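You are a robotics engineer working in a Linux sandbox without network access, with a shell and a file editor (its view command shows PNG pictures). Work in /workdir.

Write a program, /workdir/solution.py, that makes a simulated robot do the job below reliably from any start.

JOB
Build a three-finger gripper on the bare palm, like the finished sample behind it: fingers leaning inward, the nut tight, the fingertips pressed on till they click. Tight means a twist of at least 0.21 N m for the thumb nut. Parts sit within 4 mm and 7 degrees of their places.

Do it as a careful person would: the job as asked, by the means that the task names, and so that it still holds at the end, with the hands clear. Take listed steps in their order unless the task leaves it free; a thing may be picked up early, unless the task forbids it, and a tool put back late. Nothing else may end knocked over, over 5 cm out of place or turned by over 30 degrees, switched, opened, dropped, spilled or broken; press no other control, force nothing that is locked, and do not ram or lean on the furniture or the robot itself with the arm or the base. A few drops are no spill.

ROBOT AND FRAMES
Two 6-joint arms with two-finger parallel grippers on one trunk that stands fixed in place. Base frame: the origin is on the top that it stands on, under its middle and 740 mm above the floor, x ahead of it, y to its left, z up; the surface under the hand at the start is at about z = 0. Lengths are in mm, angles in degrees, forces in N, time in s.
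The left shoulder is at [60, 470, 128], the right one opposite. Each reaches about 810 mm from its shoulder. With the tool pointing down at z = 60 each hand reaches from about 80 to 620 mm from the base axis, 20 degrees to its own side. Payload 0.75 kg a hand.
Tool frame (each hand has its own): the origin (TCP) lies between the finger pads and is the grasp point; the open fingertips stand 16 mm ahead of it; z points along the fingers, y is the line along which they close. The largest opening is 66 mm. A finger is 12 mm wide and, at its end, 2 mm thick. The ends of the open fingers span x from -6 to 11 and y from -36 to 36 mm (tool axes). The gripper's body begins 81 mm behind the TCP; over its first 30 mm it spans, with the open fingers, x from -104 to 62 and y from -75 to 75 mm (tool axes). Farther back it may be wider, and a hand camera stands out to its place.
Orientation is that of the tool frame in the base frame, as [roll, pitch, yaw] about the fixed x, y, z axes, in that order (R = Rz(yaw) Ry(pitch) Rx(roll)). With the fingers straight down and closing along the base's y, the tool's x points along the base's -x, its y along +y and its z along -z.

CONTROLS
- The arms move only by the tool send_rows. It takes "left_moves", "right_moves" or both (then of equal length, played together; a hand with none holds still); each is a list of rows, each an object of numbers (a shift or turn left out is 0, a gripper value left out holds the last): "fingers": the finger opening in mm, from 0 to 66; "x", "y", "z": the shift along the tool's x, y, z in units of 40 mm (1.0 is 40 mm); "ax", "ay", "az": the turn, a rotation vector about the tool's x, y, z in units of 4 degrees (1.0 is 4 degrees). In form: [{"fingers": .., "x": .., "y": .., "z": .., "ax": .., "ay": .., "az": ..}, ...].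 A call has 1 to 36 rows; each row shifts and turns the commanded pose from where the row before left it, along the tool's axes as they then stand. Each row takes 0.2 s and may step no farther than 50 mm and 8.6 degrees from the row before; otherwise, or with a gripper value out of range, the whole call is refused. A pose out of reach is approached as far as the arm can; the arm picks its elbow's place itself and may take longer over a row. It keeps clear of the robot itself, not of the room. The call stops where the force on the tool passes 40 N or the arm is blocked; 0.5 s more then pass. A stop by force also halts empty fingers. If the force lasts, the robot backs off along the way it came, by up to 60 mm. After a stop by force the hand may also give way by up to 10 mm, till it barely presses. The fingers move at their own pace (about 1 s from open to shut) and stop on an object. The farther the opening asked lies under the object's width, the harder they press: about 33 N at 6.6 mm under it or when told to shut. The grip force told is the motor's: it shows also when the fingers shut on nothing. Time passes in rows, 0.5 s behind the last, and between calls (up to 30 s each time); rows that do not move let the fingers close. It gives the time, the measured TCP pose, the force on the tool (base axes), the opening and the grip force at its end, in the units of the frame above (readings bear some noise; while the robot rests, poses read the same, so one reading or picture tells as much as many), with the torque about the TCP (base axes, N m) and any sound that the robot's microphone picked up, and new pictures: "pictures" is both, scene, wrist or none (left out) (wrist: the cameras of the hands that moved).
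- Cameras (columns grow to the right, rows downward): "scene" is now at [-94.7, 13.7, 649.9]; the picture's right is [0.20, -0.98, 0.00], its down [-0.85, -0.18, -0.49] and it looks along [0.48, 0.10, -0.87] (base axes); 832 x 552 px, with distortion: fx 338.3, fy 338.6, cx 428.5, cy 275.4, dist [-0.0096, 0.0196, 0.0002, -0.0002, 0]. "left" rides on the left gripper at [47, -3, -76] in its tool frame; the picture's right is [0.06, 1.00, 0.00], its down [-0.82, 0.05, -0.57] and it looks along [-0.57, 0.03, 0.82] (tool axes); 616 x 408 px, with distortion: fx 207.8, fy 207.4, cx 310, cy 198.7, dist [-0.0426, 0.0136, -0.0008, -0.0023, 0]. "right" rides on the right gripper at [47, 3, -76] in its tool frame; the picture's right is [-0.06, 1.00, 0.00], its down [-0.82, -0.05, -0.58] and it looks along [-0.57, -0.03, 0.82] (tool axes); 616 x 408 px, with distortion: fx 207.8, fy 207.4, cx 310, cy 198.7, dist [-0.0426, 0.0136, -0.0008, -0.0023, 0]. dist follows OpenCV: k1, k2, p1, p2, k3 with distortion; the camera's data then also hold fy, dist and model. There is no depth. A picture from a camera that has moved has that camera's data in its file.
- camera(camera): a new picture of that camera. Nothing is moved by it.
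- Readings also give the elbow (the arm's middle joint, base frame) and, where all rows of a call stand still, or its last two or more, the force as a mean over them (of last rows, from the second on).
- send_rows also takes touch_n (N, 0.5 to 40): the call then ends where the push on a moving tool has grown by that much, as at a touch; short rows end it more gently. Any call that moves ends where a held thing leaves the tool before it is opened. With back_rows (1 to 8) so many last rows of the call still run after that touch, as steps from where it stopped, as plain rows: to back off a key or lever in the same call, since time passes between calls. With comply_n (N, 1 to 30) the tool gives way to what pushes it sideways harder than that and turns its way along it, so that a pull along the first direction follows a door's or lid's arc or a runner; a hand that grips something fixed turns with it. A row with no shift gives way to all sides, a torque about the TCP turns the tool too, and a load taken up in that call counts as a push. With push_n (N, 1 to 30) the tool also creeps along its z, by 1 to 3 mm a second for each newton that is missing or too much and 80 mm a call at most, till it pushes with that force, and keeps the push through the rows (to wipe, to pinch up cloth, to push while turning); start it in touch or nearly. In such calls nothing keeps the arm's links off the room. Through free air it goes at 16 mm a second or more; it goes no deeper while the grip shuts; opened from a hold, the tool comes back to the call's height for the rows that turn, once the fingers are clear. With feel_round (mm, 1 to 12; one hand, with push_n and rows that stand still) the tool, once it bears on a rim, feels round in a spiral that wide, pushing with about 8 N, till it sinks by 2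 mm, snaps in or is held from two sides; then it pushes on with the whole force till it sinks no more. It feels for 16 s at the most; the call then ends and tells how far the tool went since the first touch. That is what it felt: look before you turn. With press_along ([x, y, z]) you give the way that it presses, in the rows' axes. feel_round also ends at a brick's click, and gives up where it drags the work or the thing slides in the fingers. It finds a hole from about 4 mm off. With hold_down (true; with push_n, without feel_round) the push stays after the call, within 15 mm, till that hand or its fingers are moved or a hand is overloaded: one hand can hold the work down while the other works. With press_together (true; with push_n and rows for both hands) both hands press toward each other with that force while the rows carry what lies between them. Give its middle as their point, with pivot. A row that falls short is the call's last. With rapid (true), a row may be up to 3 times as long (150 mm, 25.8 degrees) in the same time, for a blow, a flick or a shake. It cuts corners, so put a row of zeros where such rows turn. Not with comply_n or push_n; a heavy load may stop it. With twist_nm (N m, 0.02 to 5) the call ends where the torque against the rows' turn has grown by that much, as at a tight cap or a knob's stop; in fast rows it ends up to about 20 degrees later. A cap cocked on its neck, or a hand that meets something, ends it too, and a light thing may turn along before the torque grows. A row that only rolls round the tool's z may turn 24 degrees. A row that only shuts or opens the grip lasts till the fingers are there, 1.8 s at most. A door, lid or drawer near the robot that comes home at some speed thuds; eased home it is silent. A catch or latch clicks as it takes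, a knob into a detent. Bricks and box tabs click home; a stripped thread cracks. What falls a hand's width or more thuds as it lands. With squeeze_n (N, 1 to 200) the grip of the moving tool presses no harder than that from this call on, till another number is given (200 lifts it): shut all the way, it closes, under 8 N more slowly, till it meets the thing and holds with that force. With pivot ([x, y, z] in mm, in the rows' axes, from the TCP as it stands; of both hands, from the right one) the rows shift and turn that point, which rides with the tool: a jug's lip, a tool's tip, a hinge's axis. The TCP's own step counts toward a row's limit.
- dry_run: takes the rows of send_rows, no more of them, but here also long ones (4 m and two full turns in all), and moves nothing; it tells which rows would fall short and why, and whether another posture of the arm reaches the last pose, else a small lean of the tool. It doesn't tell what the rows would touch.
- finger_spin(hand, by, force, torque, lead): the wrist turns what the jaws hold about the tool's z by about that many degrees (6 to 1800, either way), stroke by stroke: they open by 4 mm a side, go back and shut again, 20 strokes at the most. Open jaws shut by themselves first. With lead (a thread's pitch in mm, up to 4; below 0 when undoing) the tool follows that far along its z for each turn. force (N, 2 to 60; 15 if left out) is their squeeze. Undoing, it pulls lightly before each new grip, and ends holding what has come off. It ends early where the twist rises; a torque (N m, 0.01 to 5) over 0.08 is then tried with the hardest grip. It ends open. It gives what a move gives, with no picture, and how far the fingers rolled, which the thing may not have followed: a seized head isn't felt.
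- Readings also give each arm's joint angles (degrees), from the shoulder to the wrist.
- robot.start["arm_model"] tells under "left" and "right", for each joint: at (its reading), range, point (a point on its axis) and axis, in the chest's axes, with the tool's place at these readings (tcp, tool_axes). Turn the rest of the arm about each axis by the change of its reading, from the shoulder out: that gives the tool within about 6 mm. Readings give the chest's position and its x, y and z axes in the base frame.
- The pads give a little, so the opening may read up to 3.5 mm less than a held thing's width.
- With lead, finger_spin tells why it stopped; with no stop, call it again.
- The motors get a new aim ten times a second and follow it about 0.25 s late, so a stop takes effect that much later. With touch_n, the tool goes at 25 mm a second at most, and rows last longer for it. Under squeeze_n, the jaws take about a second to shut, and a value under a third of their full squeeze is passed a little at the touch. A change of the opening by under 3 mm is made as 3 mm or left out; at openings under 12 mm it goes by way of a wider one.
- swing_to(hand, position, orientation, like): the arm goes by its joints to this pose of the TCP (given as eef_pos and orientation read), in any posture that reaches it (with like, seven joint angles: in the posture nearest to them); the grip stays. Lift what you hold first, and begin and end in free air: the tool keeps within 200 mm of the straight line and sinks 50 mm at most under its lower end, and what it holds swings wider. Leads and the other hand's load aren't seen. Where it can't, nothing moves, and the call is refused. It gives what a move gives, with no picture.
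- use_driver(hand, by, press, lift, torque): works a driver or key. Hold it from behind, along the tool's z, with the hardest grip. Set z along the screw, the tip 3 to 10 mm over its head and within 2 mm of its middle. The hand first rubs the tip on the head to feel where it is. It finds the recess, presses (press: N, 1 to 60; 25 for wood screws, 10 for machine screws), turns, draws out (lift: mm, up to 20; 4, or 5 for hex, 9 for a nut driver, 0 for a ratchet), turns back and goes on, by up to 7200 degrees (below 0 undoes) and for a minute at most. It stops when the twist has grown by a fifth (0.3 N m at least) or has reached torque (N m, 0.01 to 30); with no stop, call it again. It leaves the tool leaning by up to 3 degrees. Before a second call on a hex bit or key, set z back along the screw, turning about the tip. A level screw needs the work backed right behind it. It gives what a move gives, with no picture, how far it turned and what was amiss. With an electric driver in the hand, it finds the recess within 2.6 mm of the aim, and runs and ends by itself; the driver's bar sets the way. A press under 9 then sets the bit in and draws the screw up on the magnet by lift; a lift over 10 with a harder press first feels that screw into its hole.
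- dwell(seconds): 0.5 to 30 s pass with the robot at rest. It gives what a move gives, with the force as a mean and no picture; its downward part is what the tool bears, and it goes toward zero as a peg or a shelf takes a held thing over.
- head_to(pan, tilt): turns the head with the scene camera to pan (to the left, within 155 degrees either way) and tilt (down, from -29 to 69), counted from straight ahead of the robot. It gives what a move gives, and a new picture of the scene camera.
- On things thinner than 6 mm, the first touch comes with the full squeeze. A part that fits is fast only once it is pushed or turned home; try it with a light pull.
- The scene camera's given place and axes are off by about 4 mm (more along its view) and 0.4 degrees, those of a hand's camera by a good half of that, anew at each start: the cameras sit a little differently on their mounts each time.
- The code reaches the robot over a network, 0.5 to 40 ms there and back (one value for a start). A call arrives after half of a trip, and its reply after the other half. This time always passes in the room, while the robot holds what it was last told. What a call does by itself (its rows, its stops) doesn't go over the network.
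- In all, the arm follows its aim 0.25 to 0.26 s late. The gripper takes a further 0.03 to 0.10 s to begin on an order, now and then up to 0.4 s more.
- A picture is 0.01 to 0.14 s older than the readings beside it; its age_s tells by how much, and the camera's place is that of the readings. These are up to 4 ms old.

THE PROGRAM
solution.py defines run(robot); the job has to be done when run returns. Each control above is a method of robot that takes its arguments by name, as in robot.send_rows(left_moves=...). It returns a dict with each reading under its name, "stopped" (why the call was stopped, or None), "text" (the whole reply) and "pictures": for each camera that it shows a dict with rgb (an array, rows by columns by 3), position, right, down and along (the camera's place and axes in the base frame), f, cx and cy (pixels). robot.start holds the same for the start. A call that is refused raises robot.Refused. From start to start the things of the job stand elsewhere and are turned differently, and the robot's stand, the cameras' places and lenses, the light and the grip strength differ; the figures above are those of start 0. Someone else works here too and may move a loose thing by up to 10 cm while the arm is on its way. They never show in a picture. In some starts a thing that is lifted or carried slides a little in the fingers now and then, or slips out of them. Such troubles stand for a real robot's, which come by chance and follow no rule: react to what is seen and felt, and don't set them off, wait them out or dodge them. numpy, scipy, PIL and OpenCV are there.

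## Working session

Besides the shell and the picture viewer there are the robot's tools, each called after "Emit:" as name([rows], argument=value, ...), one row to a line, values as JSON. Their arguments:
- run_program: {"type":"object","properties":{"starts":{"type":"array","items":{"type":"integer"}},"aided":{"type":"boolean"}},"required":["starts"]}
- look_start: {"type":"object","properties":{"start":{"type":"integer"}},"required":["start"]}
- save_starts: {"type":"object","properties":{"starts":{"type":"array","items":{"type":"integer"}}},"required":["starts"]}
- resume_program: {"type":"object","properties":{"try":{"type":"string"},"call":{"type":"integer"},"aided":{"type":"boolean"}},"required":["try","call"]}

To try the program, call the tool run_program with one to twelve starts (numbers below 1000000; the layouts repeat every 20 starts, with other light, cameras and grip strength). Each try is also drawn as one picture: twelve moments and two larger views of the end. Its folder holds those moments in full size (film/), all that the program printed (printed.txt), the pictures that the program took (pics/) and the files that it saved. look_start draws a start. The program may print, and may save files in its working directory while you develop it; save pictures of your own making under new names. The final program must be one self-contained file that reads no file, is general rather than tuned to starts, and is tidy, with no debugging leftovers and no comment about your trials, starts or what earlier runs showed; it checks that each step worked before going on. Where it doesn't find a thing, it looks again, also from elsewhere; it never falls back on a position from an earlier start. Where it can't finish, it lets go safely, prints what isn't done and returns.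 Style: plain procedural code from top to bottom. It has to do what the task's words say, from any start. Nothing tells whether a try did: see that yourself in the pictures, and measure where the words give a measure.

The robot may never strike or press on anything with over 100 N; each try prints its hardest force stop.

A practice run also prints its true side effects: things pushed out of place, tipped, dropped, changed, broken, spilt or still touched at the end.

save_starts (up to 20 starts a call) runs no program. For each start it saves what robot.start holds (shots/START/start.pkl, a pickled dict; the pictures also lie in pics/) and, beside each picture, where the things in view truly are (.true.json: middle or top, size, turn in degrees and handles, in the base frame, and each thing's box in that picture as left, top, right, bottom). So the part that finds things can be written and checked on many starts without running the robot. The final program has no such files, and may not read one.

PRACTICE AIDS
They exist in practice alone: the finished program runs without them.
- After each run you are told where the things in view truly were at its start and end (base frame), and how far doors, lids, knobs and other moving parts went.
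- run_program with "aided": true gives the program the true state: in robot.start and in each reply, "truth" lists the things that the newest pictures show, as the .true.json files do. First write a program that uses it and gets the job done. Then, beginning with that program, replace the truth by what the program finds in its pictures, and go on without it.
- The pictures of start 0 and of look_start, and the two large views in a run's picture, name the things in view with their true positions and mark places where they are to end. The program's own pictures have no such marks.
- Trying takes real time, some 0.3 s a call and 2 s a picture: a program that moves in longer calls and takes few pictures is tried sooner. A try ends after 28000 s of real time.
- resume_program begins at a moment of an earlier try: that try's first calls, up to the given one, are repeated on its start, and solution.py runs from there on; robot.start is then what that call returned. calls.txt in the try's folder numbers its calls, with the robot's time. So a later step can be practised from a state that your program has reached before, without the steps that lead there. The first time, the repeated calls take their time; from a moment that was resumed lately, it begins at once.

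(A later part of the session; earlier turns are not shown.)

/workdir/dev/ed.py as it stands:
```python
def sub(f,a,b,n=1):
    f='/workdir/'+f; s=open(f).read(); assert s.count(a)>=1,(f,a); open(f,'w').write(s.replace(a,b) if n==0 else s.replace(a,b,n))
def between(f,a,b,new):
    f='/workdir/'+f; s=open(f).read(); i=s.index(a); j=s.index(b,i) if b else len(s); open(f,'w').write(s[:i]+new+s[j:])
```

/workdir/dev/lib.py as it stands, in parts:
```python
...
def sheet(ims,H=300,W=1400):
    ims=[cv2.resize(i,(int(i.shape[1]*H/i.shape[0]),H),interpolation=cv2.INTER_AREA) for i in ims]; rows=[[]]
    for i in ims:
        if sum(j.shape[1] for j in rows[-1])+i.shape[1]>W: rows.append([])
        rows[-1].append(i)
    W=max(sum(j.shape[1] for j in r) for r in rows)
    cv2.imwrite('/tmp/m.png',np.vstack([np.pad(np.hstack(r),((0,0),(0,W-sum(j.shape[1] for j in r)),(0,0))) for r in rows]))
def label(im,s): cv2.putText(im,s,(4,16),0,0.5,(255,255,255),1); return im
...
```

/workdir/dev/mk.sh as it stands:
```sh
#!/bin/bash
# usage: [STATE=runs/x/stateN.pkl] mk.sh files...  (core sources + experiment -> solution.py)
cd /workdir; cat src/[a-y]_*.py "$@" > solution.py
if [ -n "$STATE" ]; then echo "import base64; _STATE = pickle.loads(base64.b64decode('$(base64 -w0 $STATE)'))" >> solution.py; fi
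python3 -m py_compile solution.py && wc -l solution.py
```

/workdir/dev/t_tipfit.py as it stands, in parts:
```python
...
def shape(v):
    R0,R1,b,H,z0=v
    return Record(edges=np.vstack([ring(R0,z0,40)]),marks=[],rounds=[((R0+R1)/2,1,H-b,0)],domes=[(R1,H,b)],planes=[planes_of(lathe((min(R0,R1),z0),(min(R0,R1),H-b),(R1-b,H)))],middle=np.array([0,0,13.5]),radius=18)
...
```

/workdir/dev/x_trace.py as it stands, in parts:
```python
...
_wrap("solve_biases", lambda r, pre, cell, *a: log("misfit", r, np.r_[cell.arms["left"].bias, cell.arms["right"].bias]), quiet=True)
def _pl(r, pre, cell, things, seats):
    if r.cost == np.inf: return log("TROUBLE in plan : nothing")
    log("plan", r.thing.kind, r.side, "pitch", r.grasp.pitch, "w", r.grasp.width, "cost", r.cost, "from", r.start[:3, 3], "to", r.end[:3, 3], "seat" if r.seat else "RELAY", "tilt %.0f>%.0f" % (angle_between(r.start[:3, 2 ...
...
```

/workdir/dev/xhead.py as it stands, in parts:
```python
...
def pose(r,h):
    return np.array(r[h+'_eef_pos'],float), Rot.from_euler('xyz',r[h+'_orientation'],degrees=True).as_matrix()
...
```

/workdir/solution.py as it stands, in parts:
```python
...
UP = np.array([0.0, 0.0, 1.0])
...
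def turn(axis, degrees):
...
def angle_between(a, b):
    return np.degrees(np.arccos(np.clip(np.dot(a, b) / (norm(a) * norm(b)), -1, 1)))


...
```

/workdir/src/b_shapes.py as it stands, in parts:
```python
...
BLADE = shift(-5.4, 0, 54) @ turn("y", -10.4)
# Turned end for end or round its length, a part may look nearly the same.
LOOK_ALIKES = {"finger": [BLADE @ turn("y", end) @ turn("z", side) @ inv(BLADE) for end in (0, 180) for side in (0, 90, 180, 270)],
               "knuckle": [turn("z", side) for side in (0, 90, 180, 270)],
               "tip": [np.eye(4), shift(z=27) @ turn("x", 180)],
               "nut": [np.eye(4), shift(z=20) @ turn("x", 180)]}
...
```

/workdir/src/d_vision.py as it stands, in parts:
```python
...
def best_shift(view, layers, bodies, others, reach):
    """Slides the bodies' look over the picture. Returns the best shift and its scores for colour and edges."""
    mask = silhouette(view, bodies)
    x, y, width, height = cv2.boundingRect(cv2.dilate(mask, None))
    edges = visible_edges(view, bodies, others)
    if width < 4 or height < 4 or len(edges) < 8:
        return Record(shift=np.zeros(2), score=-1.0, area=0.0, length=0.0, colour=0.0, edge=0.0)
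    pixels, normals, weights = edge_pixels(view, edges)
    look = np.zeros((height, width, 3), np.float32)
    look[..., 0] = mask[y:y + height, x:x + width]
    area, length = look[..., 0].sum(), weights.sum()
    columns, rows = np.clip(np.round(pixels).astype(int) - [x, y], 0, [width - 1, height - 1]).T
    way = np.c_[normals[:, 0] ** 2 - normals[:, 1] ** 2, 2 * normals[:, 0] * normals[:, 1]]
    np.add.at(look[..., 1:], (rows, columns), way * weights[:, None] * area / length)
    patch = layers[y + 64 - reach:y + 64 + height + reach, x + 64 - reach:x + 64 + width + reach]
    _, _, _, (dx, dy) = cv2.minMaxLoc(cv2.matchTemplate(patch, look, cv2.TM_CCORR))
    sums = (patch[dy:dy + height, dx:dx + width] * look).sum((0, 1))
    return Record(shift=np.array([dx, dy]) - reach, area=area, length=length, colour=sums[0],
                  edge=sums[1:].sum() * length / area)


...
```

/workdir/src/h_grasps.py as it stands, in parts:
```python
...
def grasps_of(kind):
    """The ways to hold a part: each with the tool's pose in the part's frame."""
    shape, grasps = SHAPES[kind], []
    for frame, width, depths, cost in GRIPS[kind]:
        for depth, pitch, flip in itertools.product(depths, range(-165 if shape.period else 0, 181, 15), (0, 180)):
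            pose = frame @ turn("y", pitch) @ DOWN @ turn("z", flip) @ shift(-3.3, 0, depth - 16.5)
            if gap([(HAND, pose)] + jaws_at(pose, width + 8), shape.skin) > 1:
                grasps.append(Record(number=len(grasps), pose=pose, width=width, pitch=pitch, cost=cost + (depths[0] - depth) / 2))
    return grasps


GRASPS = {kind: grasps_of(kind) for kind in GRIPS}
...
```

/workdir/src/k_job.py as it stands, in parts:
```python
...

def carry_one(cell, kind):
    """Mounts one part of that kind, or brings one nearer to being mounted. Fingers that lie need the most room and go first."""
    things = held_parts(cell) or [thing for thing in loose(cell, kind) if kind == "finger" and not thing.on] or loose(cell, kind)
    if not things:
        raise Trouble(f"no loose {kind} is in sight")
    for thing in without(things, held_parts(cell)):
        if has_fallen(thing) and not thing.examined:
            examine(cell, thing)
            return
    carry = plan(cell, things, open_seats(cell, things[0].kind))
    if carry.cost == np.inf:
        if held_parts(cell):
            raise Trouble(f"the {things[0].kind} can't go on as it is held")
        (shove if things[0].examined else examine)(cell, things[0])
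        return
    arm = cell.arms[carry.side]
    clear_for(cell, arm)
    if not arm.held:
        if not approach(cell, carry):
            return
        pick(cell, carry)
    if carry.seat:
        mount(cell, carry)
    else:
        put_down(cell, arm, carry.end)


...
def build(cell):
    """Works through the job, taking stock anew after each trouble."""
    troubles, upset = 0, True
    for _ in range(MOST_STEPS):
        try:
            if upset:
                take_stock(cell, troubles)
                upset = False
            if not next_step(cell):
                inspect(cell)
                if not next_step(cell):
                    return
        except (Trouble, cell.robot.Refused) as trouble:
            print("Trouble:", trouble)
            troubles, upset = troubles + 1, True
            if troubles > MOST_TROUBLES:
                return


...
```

```bash
cd /workdir && sed -n '146p;1245p' solution.py && PYTHONPATH=dev python3 - <<'E'
from ed import *
sub('src/d_vision.py','shift=np.zeros(2), score=-1.0, area','shift=np.zeros(2), area')
sub('src/h_grasps.py','''Record(number=len(grasps), pose=pose, width=width, pitch=pitch, cost=cost + (depths[0] - depth) / 2))''','''Record(number=len(grasps), pose=pose, width=width, cost=cost + (depths[0] - depth) / 2))''')
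sub('dev/x_trace.py','''def _pl(r, pre, cell, things, seats):''','''for _gs in GRASPS.values():
    for _g in _gs: _g.pitch = round(angle_between(_g.pose[:3, 2], -UP) * (-1 if _g.pose[0, 2] > 0 else 1))
def _pl(r, pre, cell, things, seats):''')
sub('src/b_shapes.py','''LOOK_ALIKES = {"finger": [BLADE @ turn("y", end) @ turn("z", side) @ inv(BLADE) for end in (0, 180) for side in (0, 90, 180, 270)],
''','''LOOK_ALIKES = {"finger": [BLADE @ turn("y", end) @ turn("z", side) @ inv(BLADE)
                          for end in (0, 180) for side in (0, 90, 180, 270)],
''')
E
grep -n "pitch" dev/x_drop.py dev/sum.py | head; sed -n '1236,1250p' solution.py
```

```text
LOOK_ALIKES = {"finger": [BLADE @ turn("y", end) @ turn("z", side) @ inv(BLADE) for end in (0, 180) for side in (0, 90, 180, 270)],
                grasps.append(Record(number=len(grasps), pose=pose, width=width, pitch=pitch, cost=cost + (depths[0] - depth) / 2))


def grasps_of(kind):
    """The ways to hold a part: each with the tool's pose in the part's frame."""
    shape, grasps = SHAPES[kind], []
    for frame, width, depths, cost in GRIPS[kind]:
        for depth, pitch, flip in itertools.product(depths, range(-165 if shape.period else 0, 181, 15), (0, 180)):
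            pose = frame @ turn("y", pitch) @ DOWN @ turn("z", flip) @ shift(-3.3, 0, depth - 16.5)
            if gap([(HAND, pose)] + jaws_at(pose, width + 8), shape.skin) > 1:
                grasps.append(Record(number=len(grasps), pose=pose, width=width, pitch=pitch, cost=cost + (depths[0] - depth) / 2))
    return grasps


GRASPS = {kind: grasps_of(kind) for kind in GRIPS}
```

```bash
cd /workdir && PYTHONPATH=dev python3 - <<'E'
from ed import *
f='src/k_job.py'
sub(f,'''def carry_one(''','''def setbacks(cell):
    """What can end a step early: a check that fails, a call that is refused, a picture that allows no fit."""
    return Trouble, cell.robot.Refused, ValueError, cv2.error


def carry_one(''')
s=open(f).read().replace('except (Trouble, cell.robot.Refused) as trouble:','except setbacks(cell) as trouble:'); open(f,'w').write(s)
E
dev/mk.sh; ls dev
```

```text
2141 solution.py
cal1.pkl
cal1.py
cal2.py
core.py
core.sh
ed.py
fitgeo.py
g_fi.py
g_fi2.py
g_jaw.py
g_kn.py
g_palm.py
g_rd.py
geo.py
keep
kin.py
lib.py
mk.sh
mkx.py
mont.py
mounts.pkl
pic.py
plot.py
rel.py
runs
show.sh
sum.py
t1.py
t118.py
t_base.py
t_cal.py
t_close.py
t_drift.py
t_first.py
t_flip.py
t_flip2.py
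t_handflip.py
t_hole.py
t_k.py
t_lag.py
t_lean.py
t_m.py
t_m2.py
t_ng.py
t_ng2.py
t_nutflip.py
t_nutgeo.py
t_park.py
t_plan.py
t_probe.py
t_probe2.py
t_probe3.py
t_probe4.py
t_rests.py
t_s.py
t_scene.py
t_sends.py
t_short.py
t_short2.py
t_sight.py
t_tipfit.py
t_tipgrip.py
t_tips.py
t_yaw.py
x_all.py
x_bias.py
x_cal.py
x_cap.py
x_cock.py
x_common.py
x_drop.py
x_feel.py
x_ident.py
x_kn.py
x_nut.py
x_nut2.py
x_probe.py
x_servo.py
x_trace.py
xhead.py
```

Emit:
run_program(starts=[247,248,249,250,251,252,253,254,255,256,257,258])

```text
start 247: the program ran to its end; ended at 828 s after 568 calls; force stops 0; side effects: none; picture: runs/039_start247/film.png
truly, at the start (base frame, mm): gripper palm middle [159.0, 70.0, 48.0], turned -92.0 degrees; clamp plate middle [258.0, -69.0, 11.0], turned 177.0 degrees; knuckle middle [155.0, 206.0, 19.0], turned -42.0 degrees; gripper finger middle [280.0, -178.0, 55.0], turned -73.0 degrees; knuckle middle [86.0, -64.0, 19.0], turned -140.0 degrees; gripper finger middle [296.0, -231.0, 55.0], turned -73.0 degrees; knuckle middle [20.0, 108.0, 19.0], turned -56.0 degrees; gripper finger middle [312.0, -283.0, 55.0], turned -73.0 degrees; thumb nut middle [311.0, 275.0, 8.0], turned -27.0 degrees; rubber fingertip middle [96.0, -172.0, 14.0], turned -90.0 degrees; rubber fingertip middle [194.0, -201.0, 14.0], turned 102.0 degrees; rubber fingertip middle [175.0, -284.0, 14.0], turned -106.0 degrees; finger holder middle [297.0, -234.0, 12.0], turned -73.0 degrees
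truly, at the end (base frame, mm): gripper palm middle [159.0, 70.0, 48.0], turned -93.0 degrees; clamp plate middle [159.0, 70.0, 69.0], turned 174.0 degrees; knuckle middle [137.0, 37.0, 65.0], turned -124.0 degrees; gripper finger middle [134.0, 34.0, 115.0], turned -124.0 degrees; knuckle middle [199.0, 68.0, 65.0], turned -3.0 degrees; gripper finger middle [138.0, 111.0, 115.0], turned 115.0 degrees; knuckle middle [141.0, 107.0, 65.0], turned 117.0 degrees; gripper finger middle [204.0, 68.0, 115.0], turned -4.0 degrees; thumb nut middle [159.0, 70.0, 87.0], turned -81.0 degrees; rubber fingertip middle [196.0, 69.0, 168.0], turned -169.0 degrees; rubber fingertip middle [139.0, 41.0, 168.0], turned 36.0 degrees; rubber fingertip middle [142.0, 103.0, 167.0], turned 131.0 degrees; safety goggles middle [490.0, -540.0, 37.0], turned -77.0 degrees; calculator middle [490.0, 540.0, 10.0], turned -91.0 degrees; finger holder middle [296.0, -235.0, 12.0], turned -74.0 degrees
The gripper is built.

start 248: the program ran to its end; ended at 813 s after 538 calls; force stops 0; side effects: none; picture: runs/039_start248/film.png
truly, at the start (base frame, mm): gripper palm middle [260.0, 52.0, 48.0], turned 80.0 degrees; clamp plate middle [298.0, 186.0, 11.0], turned -4.0 degrees; knuckle middle [193.0, 181.0, 19.0], turned 75.0 degrees; gripper finger middle [422.0, -73.0, 55.0], turned -87.0 degrees; knuckle middle [237.0, -83.0, 19.0], turned -100.0 degrees; gripper finger middle [424.0, -128.0, 55.0], turned -87.0 degrees; knuckle middle [215.0, 330.0, 19.0], turned -88.0 degrees; gripper finger middle [427.0, -182.0, 55.0], turned -87.0 degrees; thumb nut middle [281.0, 322.0, 8.0], turned -98.0 degrees; rubber fingertip middle [269.0, -161.0, 14.0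], turned -110.0 degrees; rubber fingertip middle [322.0, -198.0, 14.0], turned -56.0 degrees; rubber fingertip middle [112.0, -166.0, 14.0], turned -81.0 degrees; finger holder middle [424.0, -131.0, 12.0], turned -87.0 degrees
truly, at the end (base frame, mm): gripper palm middle [260.0, 52.0, 48.0], turned 79.0 degrees; clamp plate middle [260.0, 52.0, 69.0], turned -1.0 degrees; knuckle middle [286.0, 83.0, 65.0], turned 49.0 degrees; gripper finger middle [216.0, 61.0, 115.0], turned 169.0 degrees; knuckle middle [220.0, 60.0, 65.0], turned 169.0 degrees; gripper finger middle [275.0, 11.0, 115.0], turned -71.0 degrees; knuckle middle [273.0, 15.0, 65.0], turned -71.0 degrees; gripper finger middle [289.0, 86.0, 115.0], turned 49.0 degrees; thumb nut middle [260.0, 52.0, 87.0], turned -157.0 degrees; rubber fingertip middle [272.0, 19.0, 168.0], turned 180.0 degrees; rubber fingertip middle [224.0, 60.0, 168.0], turned -22.0 degrees; rubber fingertip middle [284.0, 80.0, 168.0], turned -43.0 degrees; safety goggles middle [590.0, -540.0, 37.0], turned -77.0 degrees; calculator middle [590.0, 540.0, 10.0], turned -91.0 degrees
Trouble: the right arm has no clear way
The gripper is built.

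start 249: the program ran to its end; ended at 790 s after 501 calls; force stops 0; side effects: none; picture: runs/039_start249/film.png
truly, at the start (base frame, mm): gripper palm middle [262.0, -126.0, 48.0], turned -122.0 degrees; clamp plate middle [154.0, 42.0, 11.0], turned 28.0 degrees; knuckle middle [281.0, 72.0, 19.0], turned -24.0 degrees; gripper finger middle [303.0, -279.0, 55.0], turned -78.0 degrees; knuckle middle [134.0, 166.0, 19.0], turned -142.0 degrees; gripper finger middle [315.0, -333.0, 55.0], turned -78.0 degrees; knuckle middle [341.0, 223.0, 19.0], turned -121.0 degrees; gripper finger middle [326.0, -387.0, 55.0], turned -78.0 degrees; thumb nut middle [323.0, 165.0, 8.0], turned -8.0 degrees; rubber fingertip middle [119.0, -144.0, 14.0], turned 158.0 degrees; rubber fingertip middle [220.0, -324.0, 14.0], turned -76.0 degrees; rubber fingertip middle [137.0, -284.0, 14.0], turned -85.0 degrees; finger holder middle [315.0, -336.0, 12.0], turned -78.0 degrees
truly, at the end (base frame, mm): gripper palm middle [262.0, -126.0, 48.0], turned -122.0 degrees; clamp plate middle [262.0, -127.0, 69.0], turned 14.0 degrees; knuckle middle [226.0, -145.0, 65.0], turned -152.0 degrees; gripper finger middle [222.0, -147.0, 115.0], turned -152.0 degrees; knuckle middle [296.0, -147.0, 65.0], turned -32.0 degrees; gripper finger middle [300.0, -150.0, 115.0], turned -32.0 degrees; knuckle middle [263.0, -86.0, 65.0], turned 88.0 degrees; gripper finger middle [263.0, -82.0, 115.0], turned 88.0 degrees; thumb nut middle [262.0, -126.0, 87.0], turned 5.0 degrees; rubber fingertip middle [263.0, -90.0, 168.0], turned 171.0 degrees; rubber fingertip middle [292.0, -145.0, 168.0], turned -63.0 degrees; rubber fingertip middle [230.0, -143.0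, 168.0], turned -117.0 degrees; finger holder middle [314.0, -337.0, 12.0], turned -78.0 degrees; safety goggles middle [590.0, -640.0, 37.0], turned -77.0 degrees; calculator middle [590.0, 440.0, 10.0], turned -91.0 degrees
The gripper is built.

start 250: the program ran to its end; ended at 750 s after 505 calls; force stops 0; side effects: none; picture: runs/039_start250/film.png
truly, at the start (base frame, mm): gripper palm middle [279.0, -46.0, 48.0], turned -45.0 degrees; clamp plate middle [229.0, 285.0, 11.0], turned 28.0 degrees; knuckle middle [404.0, -187.0, 19.0], turned 82.0 degrees; gripper finger middle [347.0, -292.0, 55.0], turned -89.0 degrees; knuckle middle [445.0, 59.0, 19.0], turned -100.0 degrees; gripper finger middle [348.0, -346.0, 55.0], turned -89.0 degrees; knuckle middle [283.0, 124.0, 19.0], turned 26.0 degrees; gripper finger middle [348.0, -401.0, 55.0], turned -89.0 degrees; thumb nut middle [452.0, 240.0, 8.0], turned 39.0 degrees; rubber fingertip middle [206.0, -264.0, 14.0], turned 174.0 degrees; rubber fingertip middle [147.0, -322.0, 14.0], turned -43.0 degrees; rubber fingertip middle [269.0, -314.0, 14.0], turned -151.0 degrees; finger holder middle [348.0, -350.0, 12.0], turned -89.0 degrees; calculator middle [640.0, 440.0, 10.0], turned -91.0 degrees
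truly, at the end (base frame, mm): gripper palm middle [278.0, -51.0, 48.0], turned -50.0 degrees; clamp plate middle [278.0, -51.0, 69.0], turned 85.0 degrees; knuckle middle [241.0, -37.0, 65.0], turned 160.0 degrees; gripper finger middle [286.0, -95.0, 115.0], turned -81.0 degrees; knuckle middle [285.0, -91.0, 65.0], turned -80.0 degrees; gripper finger middle [236.0, -35.0, 115.0], turned 160.0 degrees; knuckle middle [309.0, -25.0, 65.0], turned 40.0 degrees; gripper finger middle [312.0, -21.0, 115.0], turned 40.0 degrees; thumb nut middle [278.0, -51.0, 87.0], turned -13.0 degrees; rubber fingertip middle [285.0, -87.0, 168.0], turned 140.0 degrees; rubber fingertip middle [306.0, -27.0, 168.0], turned -168.0 degrees; rubber fingertip middle [244.0, -38.0, 168.0], turned -110.0 degrees; finger holder middle [348.0, -350.0, 12.0], turned -89.0 degrees; safety goggles middle [640.0, -640.0, 37.0], turned -77.0 degrees
The gripper is built.

start 251: the program ran to its end; ended at 1038 s after 746 calls; force stops 0; side effects: none; picture: runs/039_start251/film.png
truly, at the start (base frame, mm): gripper palm middle [342.0, -79.0, 48.0], turned -110.0 degrees; clamp plate middle [190.0, -24.0, 11.0], turned 31.0 degrees; knuckle middle [465.0, 77.0, 19.0], turned 17.0 degrees; gripper finger middle [365.0, -244.0, 55.0], turned -101.0 degrees; knuckle middle [187.0, 133.0, 19.0], turned 57.0 degrees; gripper finger middle [354.0, -298.0, 55.0], turned -101.0 degrees; knuckle middle [372.0, 176.0, 19.0], turned 145.0 degrees; gripper finger middle [343.0, -352.0, 55.0], turned -101.0 degrees; thumb nut middle [248.0, 94.0, 8.0], turned 92.0 degrees; rubber fingertip middle [192.0, -237.0, 14.0], turned -66.0 degrees; rubber fingertip middle [144.0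, -217.0, 14.0], turned -58.0 degrees; rubber fingertip middle [231.0, -357.0, 14.0], turned -79.0 degrees; finger holder middle [353.0, -302.0, 12.0], turned -101.0 degrees
truly, at the end (base frame, mm): gripper palm middle [341.0, -80.0, 48.0], turned -110.0 degrees; clamp plate middle [341.0, -80.0, 69.0], turned 28.0 degrees; knuckle middle [379.0, -94.0, 65.0], turned -20.0 degrees; gripper finger middle [306.0, -109.0, 115.0], turned -140.0 degrees; knuckle middle [310.0, -106.0, 65.0], turned -140.0 degrees; gripper finger middle [383.0, -95.0, 115.0], turned -20.0 degrees; knuckle middle [334.0, -40.0, 65.0], turned 100.0 degrees; gripper finger middle [333.0, -36.0, 115.0], turned 101.0 degrees; thumb nut middle [341.0, -80.0, 87.0], turned 38.0 degrees; rubber fingertip middle [313.0, -104.0, 168.0], turned -86.0 degrees; rubber fingertip middle [335.0, -44.0, 167.0], turned -169.0 degrees; rubber fingertip middle [375.0, -92.0, 168.0], turned -55.0 degrees; finger holder middle [350.0, -304.0, 12.0], turned -101.0 degrees; safety goggles middle [640.0, -590.0, 37.0], turned -77.0 degrees; calculator middle [640.0, 490.0, 10.0], turned -91.0 degrees
Trouble: the knuckle does not go in
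Trouble: the knuckle does not sit in its seat
The gripper is built.

start 252: the program ran to its end; ended at 847 s after 526 calls; force stops 0; side effects: none; picture: runs/039_start252/film.png
truly, at the start (base frame, mm): gripper palm middle [275.0, -131.0, 48.0], turned -61.0 degrees; clamp plate middle [143.0, 47.0, 11.0], turned 1.0 degrees; knuckle middle [82.0, 150.0, 19.0], turned -108.0 degrees; gripper finger middle [398.0, -298.0, 55.0], turned -112.0 degrees; knuckle middle [398.0, 172.0, 19.0], turned 24.0 degrees; gripper finger middle [377.0, -349.0, 55.0], turned -112.0 degrees; knuckle middle [333.0, -3.0, 19.0], turned 171.0 degrees; gripper finger middle [357.0, -400.0, 55.0], turned -112.0 degrees; thumb nut middle [304.0, 261.0, 8.0], turned 90.0 degrees; rubber fingertip middle [261.0, -277.0, 14.0], turned -64.0 degrees; rubber fingertip middle [140.0, -272.0, 14.0], turned -116.0 degrees; rubber fingertip middle [180.0, -335.0, 14.0], turned -78.0 degrees; calculator middle [590.0, 440.0, 10.0], turned -91.0 degrees; finger holder middle [376.0, -353.0, 12.0], turned -112.0 degrees
truly, at the end (base frame, mm): gripper palm middle [249.0, -194.0, 48.0], turned -60.0 degrees; clamp plate middle [249.0, -194.0, 69.0], turned -14.0 degrees; knuckle middle [249.0, -234.0, 65.0], turned -90.0 degrees; gripper finger middle [397.0, -299.0, 55.0], turned -112.0 degrees; knuckle middle [284.0, -175.0, 65.0], turned 30.0 degrees; gripper finger middle [249.0, -238.0, 115.0], turned -90.0 degrees; knuckle middle [215.0, -174.0, 65.0], turned 150.0 degrees; gripper finger middle [356.0, -401.0, 55.0], turned -112.0 degrees; thumb nut middle [249.0, -194.0, 87.0], turned 27.0 degrees; rubber fingertip middle [261.0, -277.0, 14.0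], turned -64.0 degrees; rubber fingertip middle [140.0, -272.0, 14.0], turned -116.0 degrees; rubber fingertip middle [180.0, -335.0, 14.0], turned -78.0 degrees; finger holder middle [375.0, -353.0, 12.0], turned -112.0 degrees; safety goggles middle [590.0, -640.0, 37.0], turned -77.0 degrees; calculator middle [590.0, 440.0, 10.0], turned -91.0 degrees
Trouble: the finger is not where it was seen
Trouble: the palm is not where it was seen
Trouble: the palm is not where it was seen
Trouble: the palm is not where it was seen
Trouble: the palm is not where it was seen
Trouble: the palm is not where it was seen
Trouble: the palm is not where it was seen
Trouble: the palm is not where it was seen
Trouble: the palm is not where it was seen
Trouble: the palm is not where it was seen
Trouble: the palm is not where it was seen
Trouble: the palm is not where it was seen
Trouble: the palm is not where it was seen
Trouble: the palm is not where it was seen
Trouble: the palm is not where it was seen
Trouble: the palm is not where it was seen
Trouble: the palm is not where it was seen
Trouble: the palm is not where it was seen
Trouble: the palm is not where it was seen
Trouble: the palm is not where it was seen
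Trouble: the palm is not where it was seen
Not done: finger (1 of 3 done), tip (0 of 3 done)

start 253: the program ran to its end; ended at 778 s after 522 calls; force stops 0; side effects: none; picture: runs/039_start253/film.png
truly, at the start (base frame, mm): gripper palm middle [362.0, -106.0, 48.0], turned 160.0 degrees; clamp plate middle [49.0, 162.0, 11.0], turned 72.0 degrees; knuckle middle [184.0, -120.0, 19.0], turned -140.0 degrees; gripper finger middle [315.0, -247.0, 55.0], turned -73.0 degrees; knuckle middle [295.0, 117.0, 19.0], turned 112.0 degrees; gripper finger middle [331.0, -300.0, 55.0], turned -73.0 degrees; knuckle middle [170.0, 188.0, 19.0], turned 14.0 degrees; gripper finger middle [348.0, -352.0, 55.0], turned -73.0 degrees; thumb nut middle [371.0, 186.0, 8.0], turned -89.0 degrees; rubber fingertip middle [233.0, -227.0, 14.0], turned -77.0 degrees; rubber fingertip middle [127.0, -293.0, 14.0], turned -89.0 degrees; rubber fingertip middle [232.0, -290.0, 14.0], turned 0.0 degrees; finger holder middle [332.0, -303.0, 12.0], turned -73.0 degrees
truly, at the end (base frame, mm): gripper palm middle [360.0, -107.0, 48.0], turned 160.0 degrees; clamp plate middle [360.0, -107.0, 69.0], turned 39.0 degrees; knuckle middle [347.0, -145.0, 65.0], turned -110.0 degrees; gripper finger middle [346.0, -149.0, 115.0], turned -110.0 degrees; knuckle middle [334.0, -77.0, 65.0], turned 130.0 degrees; gripper finger middle [330.0, -73.0, 115.0], turned 130.0 degrees; knuckle middle [400.0, -99.0, 65.0], turned 10.0 degrees; gripper finger middle [404.0, -98.0, 115.0], turned 11.0 degrees; thumb nut middle [360.0, -107.0, 87.0], turned 173.0 degrees; rubber fingertip middle [336.0, -80.0, 168.0], turned -81.0 degrees; rubber fingertip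 middle [396.0, -100.0, 167.0], turned -78.0 degrees; rubber fingertip middle [349.0, -141.0, 168.0], turned 25.0 degrees; finger holder middle [330.0, -306.0, 12.0], turned -72.0 degrees; safety goggles middle [590.0, -640.0, 37.0], turned -77.0 degrees; calculator middle [590.0, 440.0, 10.0], turned -91.0 degrees
The gripper is built.

start 254: the program ran to its end; ended at 782 s after 542 calls; force stops 0; side effects: none; picture: runs/039_start254/film.png
truly, at the start (base frame, mm): gripper palm middle [293.0, 17.0, 48.0], turned -66.0 degrees; clamp plate middle [253.0, 284.0, 11.0], turned -88.0 degrees; knuckle middle [1.0, 185.0, 19.0], turned -78.0 degrees; gripper finger middle [320.0, -153.0, 55.0], turned -88.0 degrees; knuckle middle [355.0, 431.0, 19.0], turned -145.0 degrees; gripper finger middle [323.0, -208.0, 55.0], turned -88.0 degrees; knuckle middle [167.0, 34.0, 19.0], turned -100.0 degrees; gripper finger middle [325.0, -263.0, 55.0], turned -88.0 degrees; thumb nut middle [347.0, 226.0, 8.0], turned -86.0 degrees; rubber fingertip middle [201.0, -104.0, 14.0], turned -95.0 degrees; rubber fingertip middle [248.0, -172.0, 14.0], turned -21.0 degrees; rubber fingertip middle [108.0, -151.0, 14.0], turned -152.0 degrees; finger holder middle [323.0, -212.0, 12.0], turned -88.0 degrees; safety goggles middle [590.0, -490.0, 37.0], turned -77.0 degrees
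truly, at the end (base frame, mm): gripper palm middle [293.0, 18.0, 48.0], turned -67.0 degrees; clamp plate middle [293.0, 18.0, 69.0], turned -110.0 degrees; knuckle middle [330.0, 34.0, 65.0], turned 23.0 degrees; gripper finger middle [287.0, -27.0, 115.0], turned -97.0 degrees; knuckle middle [261.0, 42.0, 65.0], turned 143.0 degrees; gripper finger middle [334.0, 35.0, 115.0], turned 23.0 degrees; knuckle middle [288.0, -23.0, 65.0], turned -97.0 degrees; gripper finger middle [257.0, 45.0, 115.0], turned 144.0 degrees; thumb nut middle [293.0, 18.0, 87.0], turned -128.0 degrees; rubber fingertip middle [326.0, 32.0, 168.0], turned -73.0 degrees; rubber fingertip middle [264.0, 40.0, 168.0], turned -57.0 degrees; rubber fingertip middle [288.0, -19.0, 168.0], turned 156.0 degrees; safety goggles middle [590.0, -490.0, 37.0], turned -77.0 degrees; finger holder middle [322.0, -213.0, 12.0], turned -88.0 degrees; calculator middle [590.0, 590.0, 10.0], turned -91.0 degrees
The gripper is built.

start 255: the program ran to its end; ended at 779 s after 491 calls; force stops 0; side effects: none; picture: runs/039_start255/film.png
truly, at the start (base frame, mm): gripper palm middle [296.0, -32.0, 48.0], turned 37.0 degrees; clamp plate middle [62.0, 98.0, 11.0], turned -130.0 degrees; knuckle middle [245.0, 304.0, 19.0], turned 127.0 degrees; gripper finger middle [347.0, -202.0, 55.0], turned -52.0 degrees; knuckle middle [144.0, 96.0, 19.0], turned -16.0 degrees; gripper finger middle [381.0, -245.0, 55.0], turned -52.0 degrees; knuckle middle [302.0, 297.0, 19.0], turned 72.0 degrees; gripper finger middle [415.0, -289.0, 55.0], turned -52.0 degrees; thumb nut middle [283.0, 204.0, 8.0], turned 62.0 degrees; rubber fingertip middle [123.0, -78.0, 14.0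], turned -82.0 degrees; rubber fingertip middle [274.0, -176.0, 14.0], turned -84.0 degrees; rubber fingertip middle [182.0, -204.0, 14.0], turned 95.0 degrees; finger holder middle [383.0, -248.0, 12.0], turned -52.0 degrees
truly, at the end (base frame, mm): gripper palm middle [295.0, -33.0, 48.0], turned 37.0 degrees; clamp plate middle [295.0, -33.0, 69.0], turned -154.0 degrees; knuckle middle [271.0, -1.0, 65.0], turned 127.0 degrees; gripper finger middle [278.0, -74.0, 115.0], turned -113.0 degrees; knuckle middle [335.0, -28.0, 65.0], turned 7.0 degrees; gripper finger middle [340.0, -27.0, 115.0], turned 7.0 degrees; knuckle middle [280.0, -70.0, 65.0], turned -113.0 degrees; gripper finger middle [269.0, 3.0, 115.0], turned 127.0 degrees; thumb nut middle [295.0, -33.0, 87.0], turned 79.0 degrees; rubber fingertip middle [274.0, -4.0, 168.0], turned -45.0 degrees; rubber fingertip middle [281.0, -67.0, 168.0], turned -77.0 degrees; rubber fingertip middle [331.0, -29.0, 168.0], turned 179.0 degrees; finger holder middle [381.0, -249.0, 12.0], turned -51.0 degrees; safety goggles middle [590.0, -540.0, 37.0], turned -77.0 degrees; calculator middle [590.0, 540.0, 10.0], turned -91.0 degrees
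The gripper is built.

start 256: the program ran to its end; ended at 792 s after 538 calls; force stops 0; side effects: none; picture: runs/039_start256/film.png
truly, at the start (base frame, mm): gripper palm middle [333.0, -5.0, 48.0], turned -103.0 degrees; clamp plate middle [438.0, 190.0, 11.0], turned 42.0 degrees; knuckle middle [430.0, 287.0, 19.0], turned -157.0 degrees; gripper finger middle [391.0, -148.0, 55.0], turned -62.0 degrees; knuckle middle [497.0, 362.0, 19.0], turned 39.0 degrees; gripper finger middle [417.0, -196.0, 55.0], turned -62.0 degrees; knuckle middle [321.0, 258.0, 19.0], turned -164.0 degrees; gripper finger middle [443.0, -245.0, 55.0], turned -62.0 degrees; thumb nut middle [261.0, 151.0, 8.0], turned 144.0 degrees; rubber fingertip middle [222.0, -161.0, 14.0], turned -55.0 degrees; rubber fingertip middle [303.0, -190.0, 14.0], turned -61.0 degrees; rubber fingertip middle [225.0, -280.0, 14.0], turned -112.0 degrees; finger holder middle [419.0, -199.0, 12.0], turned -62.0 degrees
truly, at the end (base frame, mm): gripper palm middle [332.0, -8.0, 48.0], turned -106.0 degrees; clamp plate middle [333.0, -7.0, 69.0], turned 12.0 degrees; knuckle middle [323.0, 31.0, 65.0], turned 104.0 degrees; gripper finger middle [300.0, -39.0, 115.0], turned -137.0 degrees; knuckle middle [371.0, -19.0, 65.0], turned -16.0 degrees; gripper finger middle [375.0, -20.0, 115.0], turned -16.0 degrees; knuckle middle [303.0, -36.0, 65.0], turned -136.0 degrees; gripper finger middle [322.0, 35.0, 115.0], turned 104.0 degrees; thumb nut middle [332.0, -8.0, 87.0], turned 171.0 degrees; rubber fingertip middle [306.0, -33.0, 168.0], turned -72.0 degrees; rubber fingertip middle [367.0, -18.0, 168.0], turned -3.0 degrees; rubber fingertip middle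 [324.0, 27.0, 168.0], turned -39.0 degrees; finger holder middle [416.0, -201.0, 12.0], turned -63.0 degrees; safety goggles middle [640.0, -540.0, 37.0], turned -77.0 degrees
Trouble: the finger does not show in the hand
The gripper is built.

start 257: the program ran to its end; ended at 753 s after 513 calls; force stops 0; side effects: none; picture: runs/039_start257/film.png
truly, at the start (base frame, mm): gripper palm middle [269.0, -121.0, 48.0], turned -65.0 degrees; clamp plate middle [294.0, 171.0, 11.0], turned -63.0 degrees; knuckle middle [256.0, 61.0, 19.0], turned -59.0 degrees; gripper finger middle [393.0, -257.0, 55.0], turned -94.0 degrees; knuckle middle [421.0, -6.0, 19.0], turned -144.0 degrees; gripper finger middle [390.0, -312.0, 55.0], turned -94.0 degrees; knuckle middle [195.0, 20.0, 19.0], turned -115.0 degrees; gripper finger middle [386.0, -367.0, 55.0], turned -94.0 degrees; thumb nut middle [332.0, 36.0, 8.0], turned -25.0 degrees; rubber fingertip middle [323.0, -243.0, 14.0], turned -65.0 degrees; rubber fingertip middle [316.0, -292.0, 14.0], turned -91.0 degrees; rubber fingertip middle [95.0, -325.0, 14.0], turned -72.0 degrees; finger holder middle [389.0, -316.0, 12.0], turned -94.0 degrees; calculator middle [590.0, 440.0, 10.0], turned -91.0 degrees; safety goggles middle [590.0, -640.0, 37.0], turned -77.0 degrees
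truly, at the end (base frame, mm): gripper palm middle [268.0, -127.0, 48.0], turned -70.0 degrees; clamp plate middle [268.0, -127.0, 69.0], turned 3.0 degrees; knuckle middle [237.0, -101.0, 65.0], turned 140.0 degrees; gripper finger middle [260.0, -171.0, 115.0], turned -100.0 degrees; knuckle middle [306.0, -114.0, 65.0], turned 20.0 degrees; gripper finger middle [234.0, -98.0, 115.0], turned 139.0 degrees; knuckle middle [261.0, -166.0, 65.0], turned -100.0 degrees; gripper finger middle [310.0, -112.0, 115.0], turned 20.0 degrees; thumb nut middle [268.0, -127.0, 87.0], turned -52.0 degrees; rubber fingertip middle [240.0, -104.0, 168.0], turned -46.0 degrees; rubber fingertip middle [261.0, -163.0, 168.0], turned -41.0 degrees; rubber fingertip middle [302.0, -115.0, 168.0], turned -128.0 degrees; finger holder middle [388.0, -316.0, 12.0], turned -94.0 degrees; safety goggles middle [590.0, -640.0, 37.0], turned -77.0 degrees; calculator middle [590.0, 440.0, 10.0], turned -91.0 degrees
The gripper is built.

start 258: the program ran to its end; ended at 832 s after 559 calls; force stops 0; side effects: none; picture: runs/039_start258/film.png
truly, at the start (base frame, mm): gripper palm middle [296.0, 60.0, 48.0], turned -80.0 degrees; clamp plate middle [343.0, 275.0, 11.0], turned 115.0 degrees; knuckle middle [117.0, 217.0, 19.0], turned 175.0 degrees; gripper finger middle [399.0, -83.0, 55.0], turned -88.0 degrees; knuckle middle [301.0, 361.0, 19.0], turned -38.0 degrees; gripper finger middle [400.0, -138.0, 55.0], turned -88.0 degrees; knuckle middle [161.0, 61.0, 19.0], turned 71.0 degrees; gripper finger middle [402.0, -193.0, 55.0], turned -88.0 degrees; thumb nut middle [379.0, 421.0, 8.0], turned -52.0 degrees; rubber fingertip middle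 [319.0, -72.0, 14.0], turned -124.0 degrees; rubber fingertip middle [328.0, -177.0, 14.0], turned -109.0 degrees; rubber fingertip middle [273.0, -63.0, 14.0], turned -62.0 degrees; finger holder middle [400.0, -142.0, 12.0], turned -88.0 degrees
truly, at the end (base frame, mm): gripper palm middle [296.0, 60.0, 48.0], turned -80.0 degrees; clamp plate middle [297.0, 60.0, 69.0], turned 64.0 degrees; knuckle middle [336.0, 66.0, 65.0], turned 10.0 degrees; gripper finger middle [341.0, 67.0, 115.0], turned 10.0 degrees; knuckle middle [283.0, 23.0, 65.0], turned -110.0 degrees; gripper finger middle [267.0, 94.0, 115.0], turned 130.0 degrees; knuckle middle [270.0, 90.0, 65.0], turned 130.0 degrees; gripper finger middle [281.0, 19.0, 115.0], turned -110.0 degrees; thumb nut middle [296.0, 60.0, 87.0], turned -136.0 degrees; rubber fingertip middle [284.0, 27.0, 168.0], turned -118.0 degrees; rubber fingertip middle [333.0, 66.0, 168.0], turned -135.0 degrees; rubber fingertip middle [272.0, 88.0, 168.0], turned -160.0 degrees; safety goggles middle [640.0, -440.0, 37.0], turned -77.0 degrees; finger holder middle [399.0, -142.0, 12.0], turned -88.0 degrees
The gripper is built.
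```

```bash
cd /workdir; cp solution.py dev/keep/final_039.py; cp -r src dev/keep/src_run039; ls runs/039_start252; ls runs/039_start252/pics/*.png | wc -l; ls runs/039_start252/pics/*.png | xargs -n1 basename | tr '\n' ' '; grep -n head_to runs/039_start252/calls.txt | head -20 | cut -c1-120
```

```text
calls.txt
film
film.png
pics
printed.txt
solution.py
111
000_left.png 000_right.png 000_scene.png 007_scene.png 012_left.png 015_left.png 018_left.png 021_left.png 024_left.png 029_right.png 032_right.png 035_right.png 038_right.png 041_right.png 047_right.png 051_right.png 053_right.png 062_right.png 065_right.png 070_right.png 079_right.png 084_right.png 090_left.png 095_right.png 098_right.png 105_right.png 108_right.png 113_right.png 122_right.png 127_left.png 129_left.png 137_left.png 140_left.png 149_right.png 151_right.png 158_right.png 160_right.png 165_right.png 175_right.png 178_right.png 182_right.png 184_right.png 190_right.png 193_right.png 197_right.png 209_right.png 214_left.png 217_left.png 219_left.png 228_left.png 230_left.png 240_right.png 242_right.png 248_right.png 250_right.png 255_right.png 262_right.png 265_right.png 302_right.png 340_right.png 388_right.png 391_right.png 393_right.png 399_right.png 402_right.png 407_right.png 417_right.png 421_right.png 428_scene.png 429_scene.png 430_scene.png 433_right.png 437_scene.png 438_scene.png 441_right.png 445_scene.png 448_right.png 452_scene.png 455_right.png 459_scene.png 462_right.png 466_scene.png 469_right.png 473_scene.png 476_right.png 480_scene.png 483_right.png 487_scene.png 490_right.png 494_scene.png 497_right.png 501_scene.png 504_right.png 508_scene.png 511_right.png 515_scene.png 518_right.png 522_scene.png 525_right.png 529_scene.png 532_right.png 536_scene.png 539_right.png 543_scene.png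 546_right.png 550_scene.png 553_right.png 557_scene.png 560_right.png 564_scene.png 567_right.png 6:6 7.9 s head_to
384:384 613.6 s head_to
385:385 618.8 s head_to
386:386 621.7 s head_to
393:393 635.3 s head_to
394:394 640.0 s head_to
401:401 651.6 s head_to
408:408 662.9 s head_to
415:415 673.8 s head_to
422:422 684.5 s head_to
429:429 695.7 s head_to
436:436 706.7 s head_to
443:443 717.7 s head_to
450:450 728.7 s head_to
457:457 739.4 s head_to
464:464 750.3 s head_to
471:471 761.2 s head_to
478:478 772.1 s head_to
485:485 783.1 s head_to
492:492 794.0 s head_to
```

View /workdir/runs/039_start252/film.png

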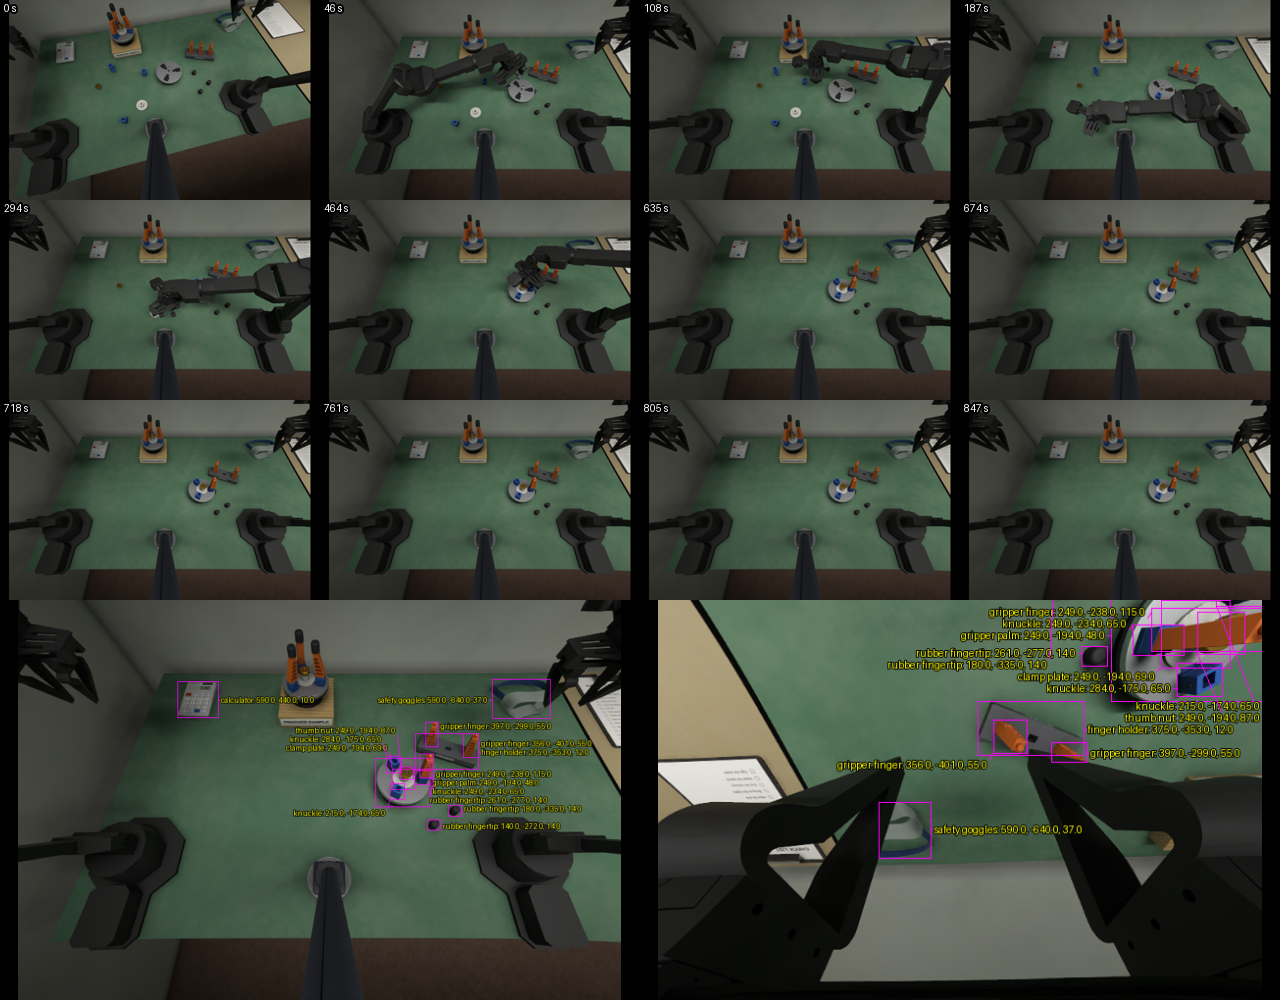

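```bash
cd /workdir && python3 - <<'E'
import cv2,numpy as np,glob
def sh(run,names,H=290,W=1400):
    ims=[]
    for n in names:
        f=glob.glob('/workdir/runs/%s/pics/%03d_*.png'%(run,n))[0]; im=cv2.imread(f)
        if 'scene' in f: im=im[90:350,330:720]
        im=(255*(im/255.)**0.7).astype(np.uint8); im=cv2.resize(im,(int(im.shape[1]*H/im.shape[0]),H),interpolation=cv2.INTER_AREA if im.shape[0]>H else cv2.INTER_CUBIC)
        cv2.putText(im,str(n),(4,16),0,0.5,(255,255,255),1); ims.append(im)
    rows=[[]]
    for i in ims:
        if sum(j.shape[1] for j in rows[-1])+i.shape[1]>W: rows.append([])
        rows[-1].append(i)
    W=max(sum(j.shape[1] for j in r) for r in rows)
    cv2.imwrite('/tmp/m.png',np.vstack([np.pad(np.hstack(r),((0,0),(0,W-sum(j.shape[1] for j in r)),(0,0))) for r in rows]))
sh('039_start252',[7,12,41,391,417,421,428,433,441])
E
```

```text
(no output)
```

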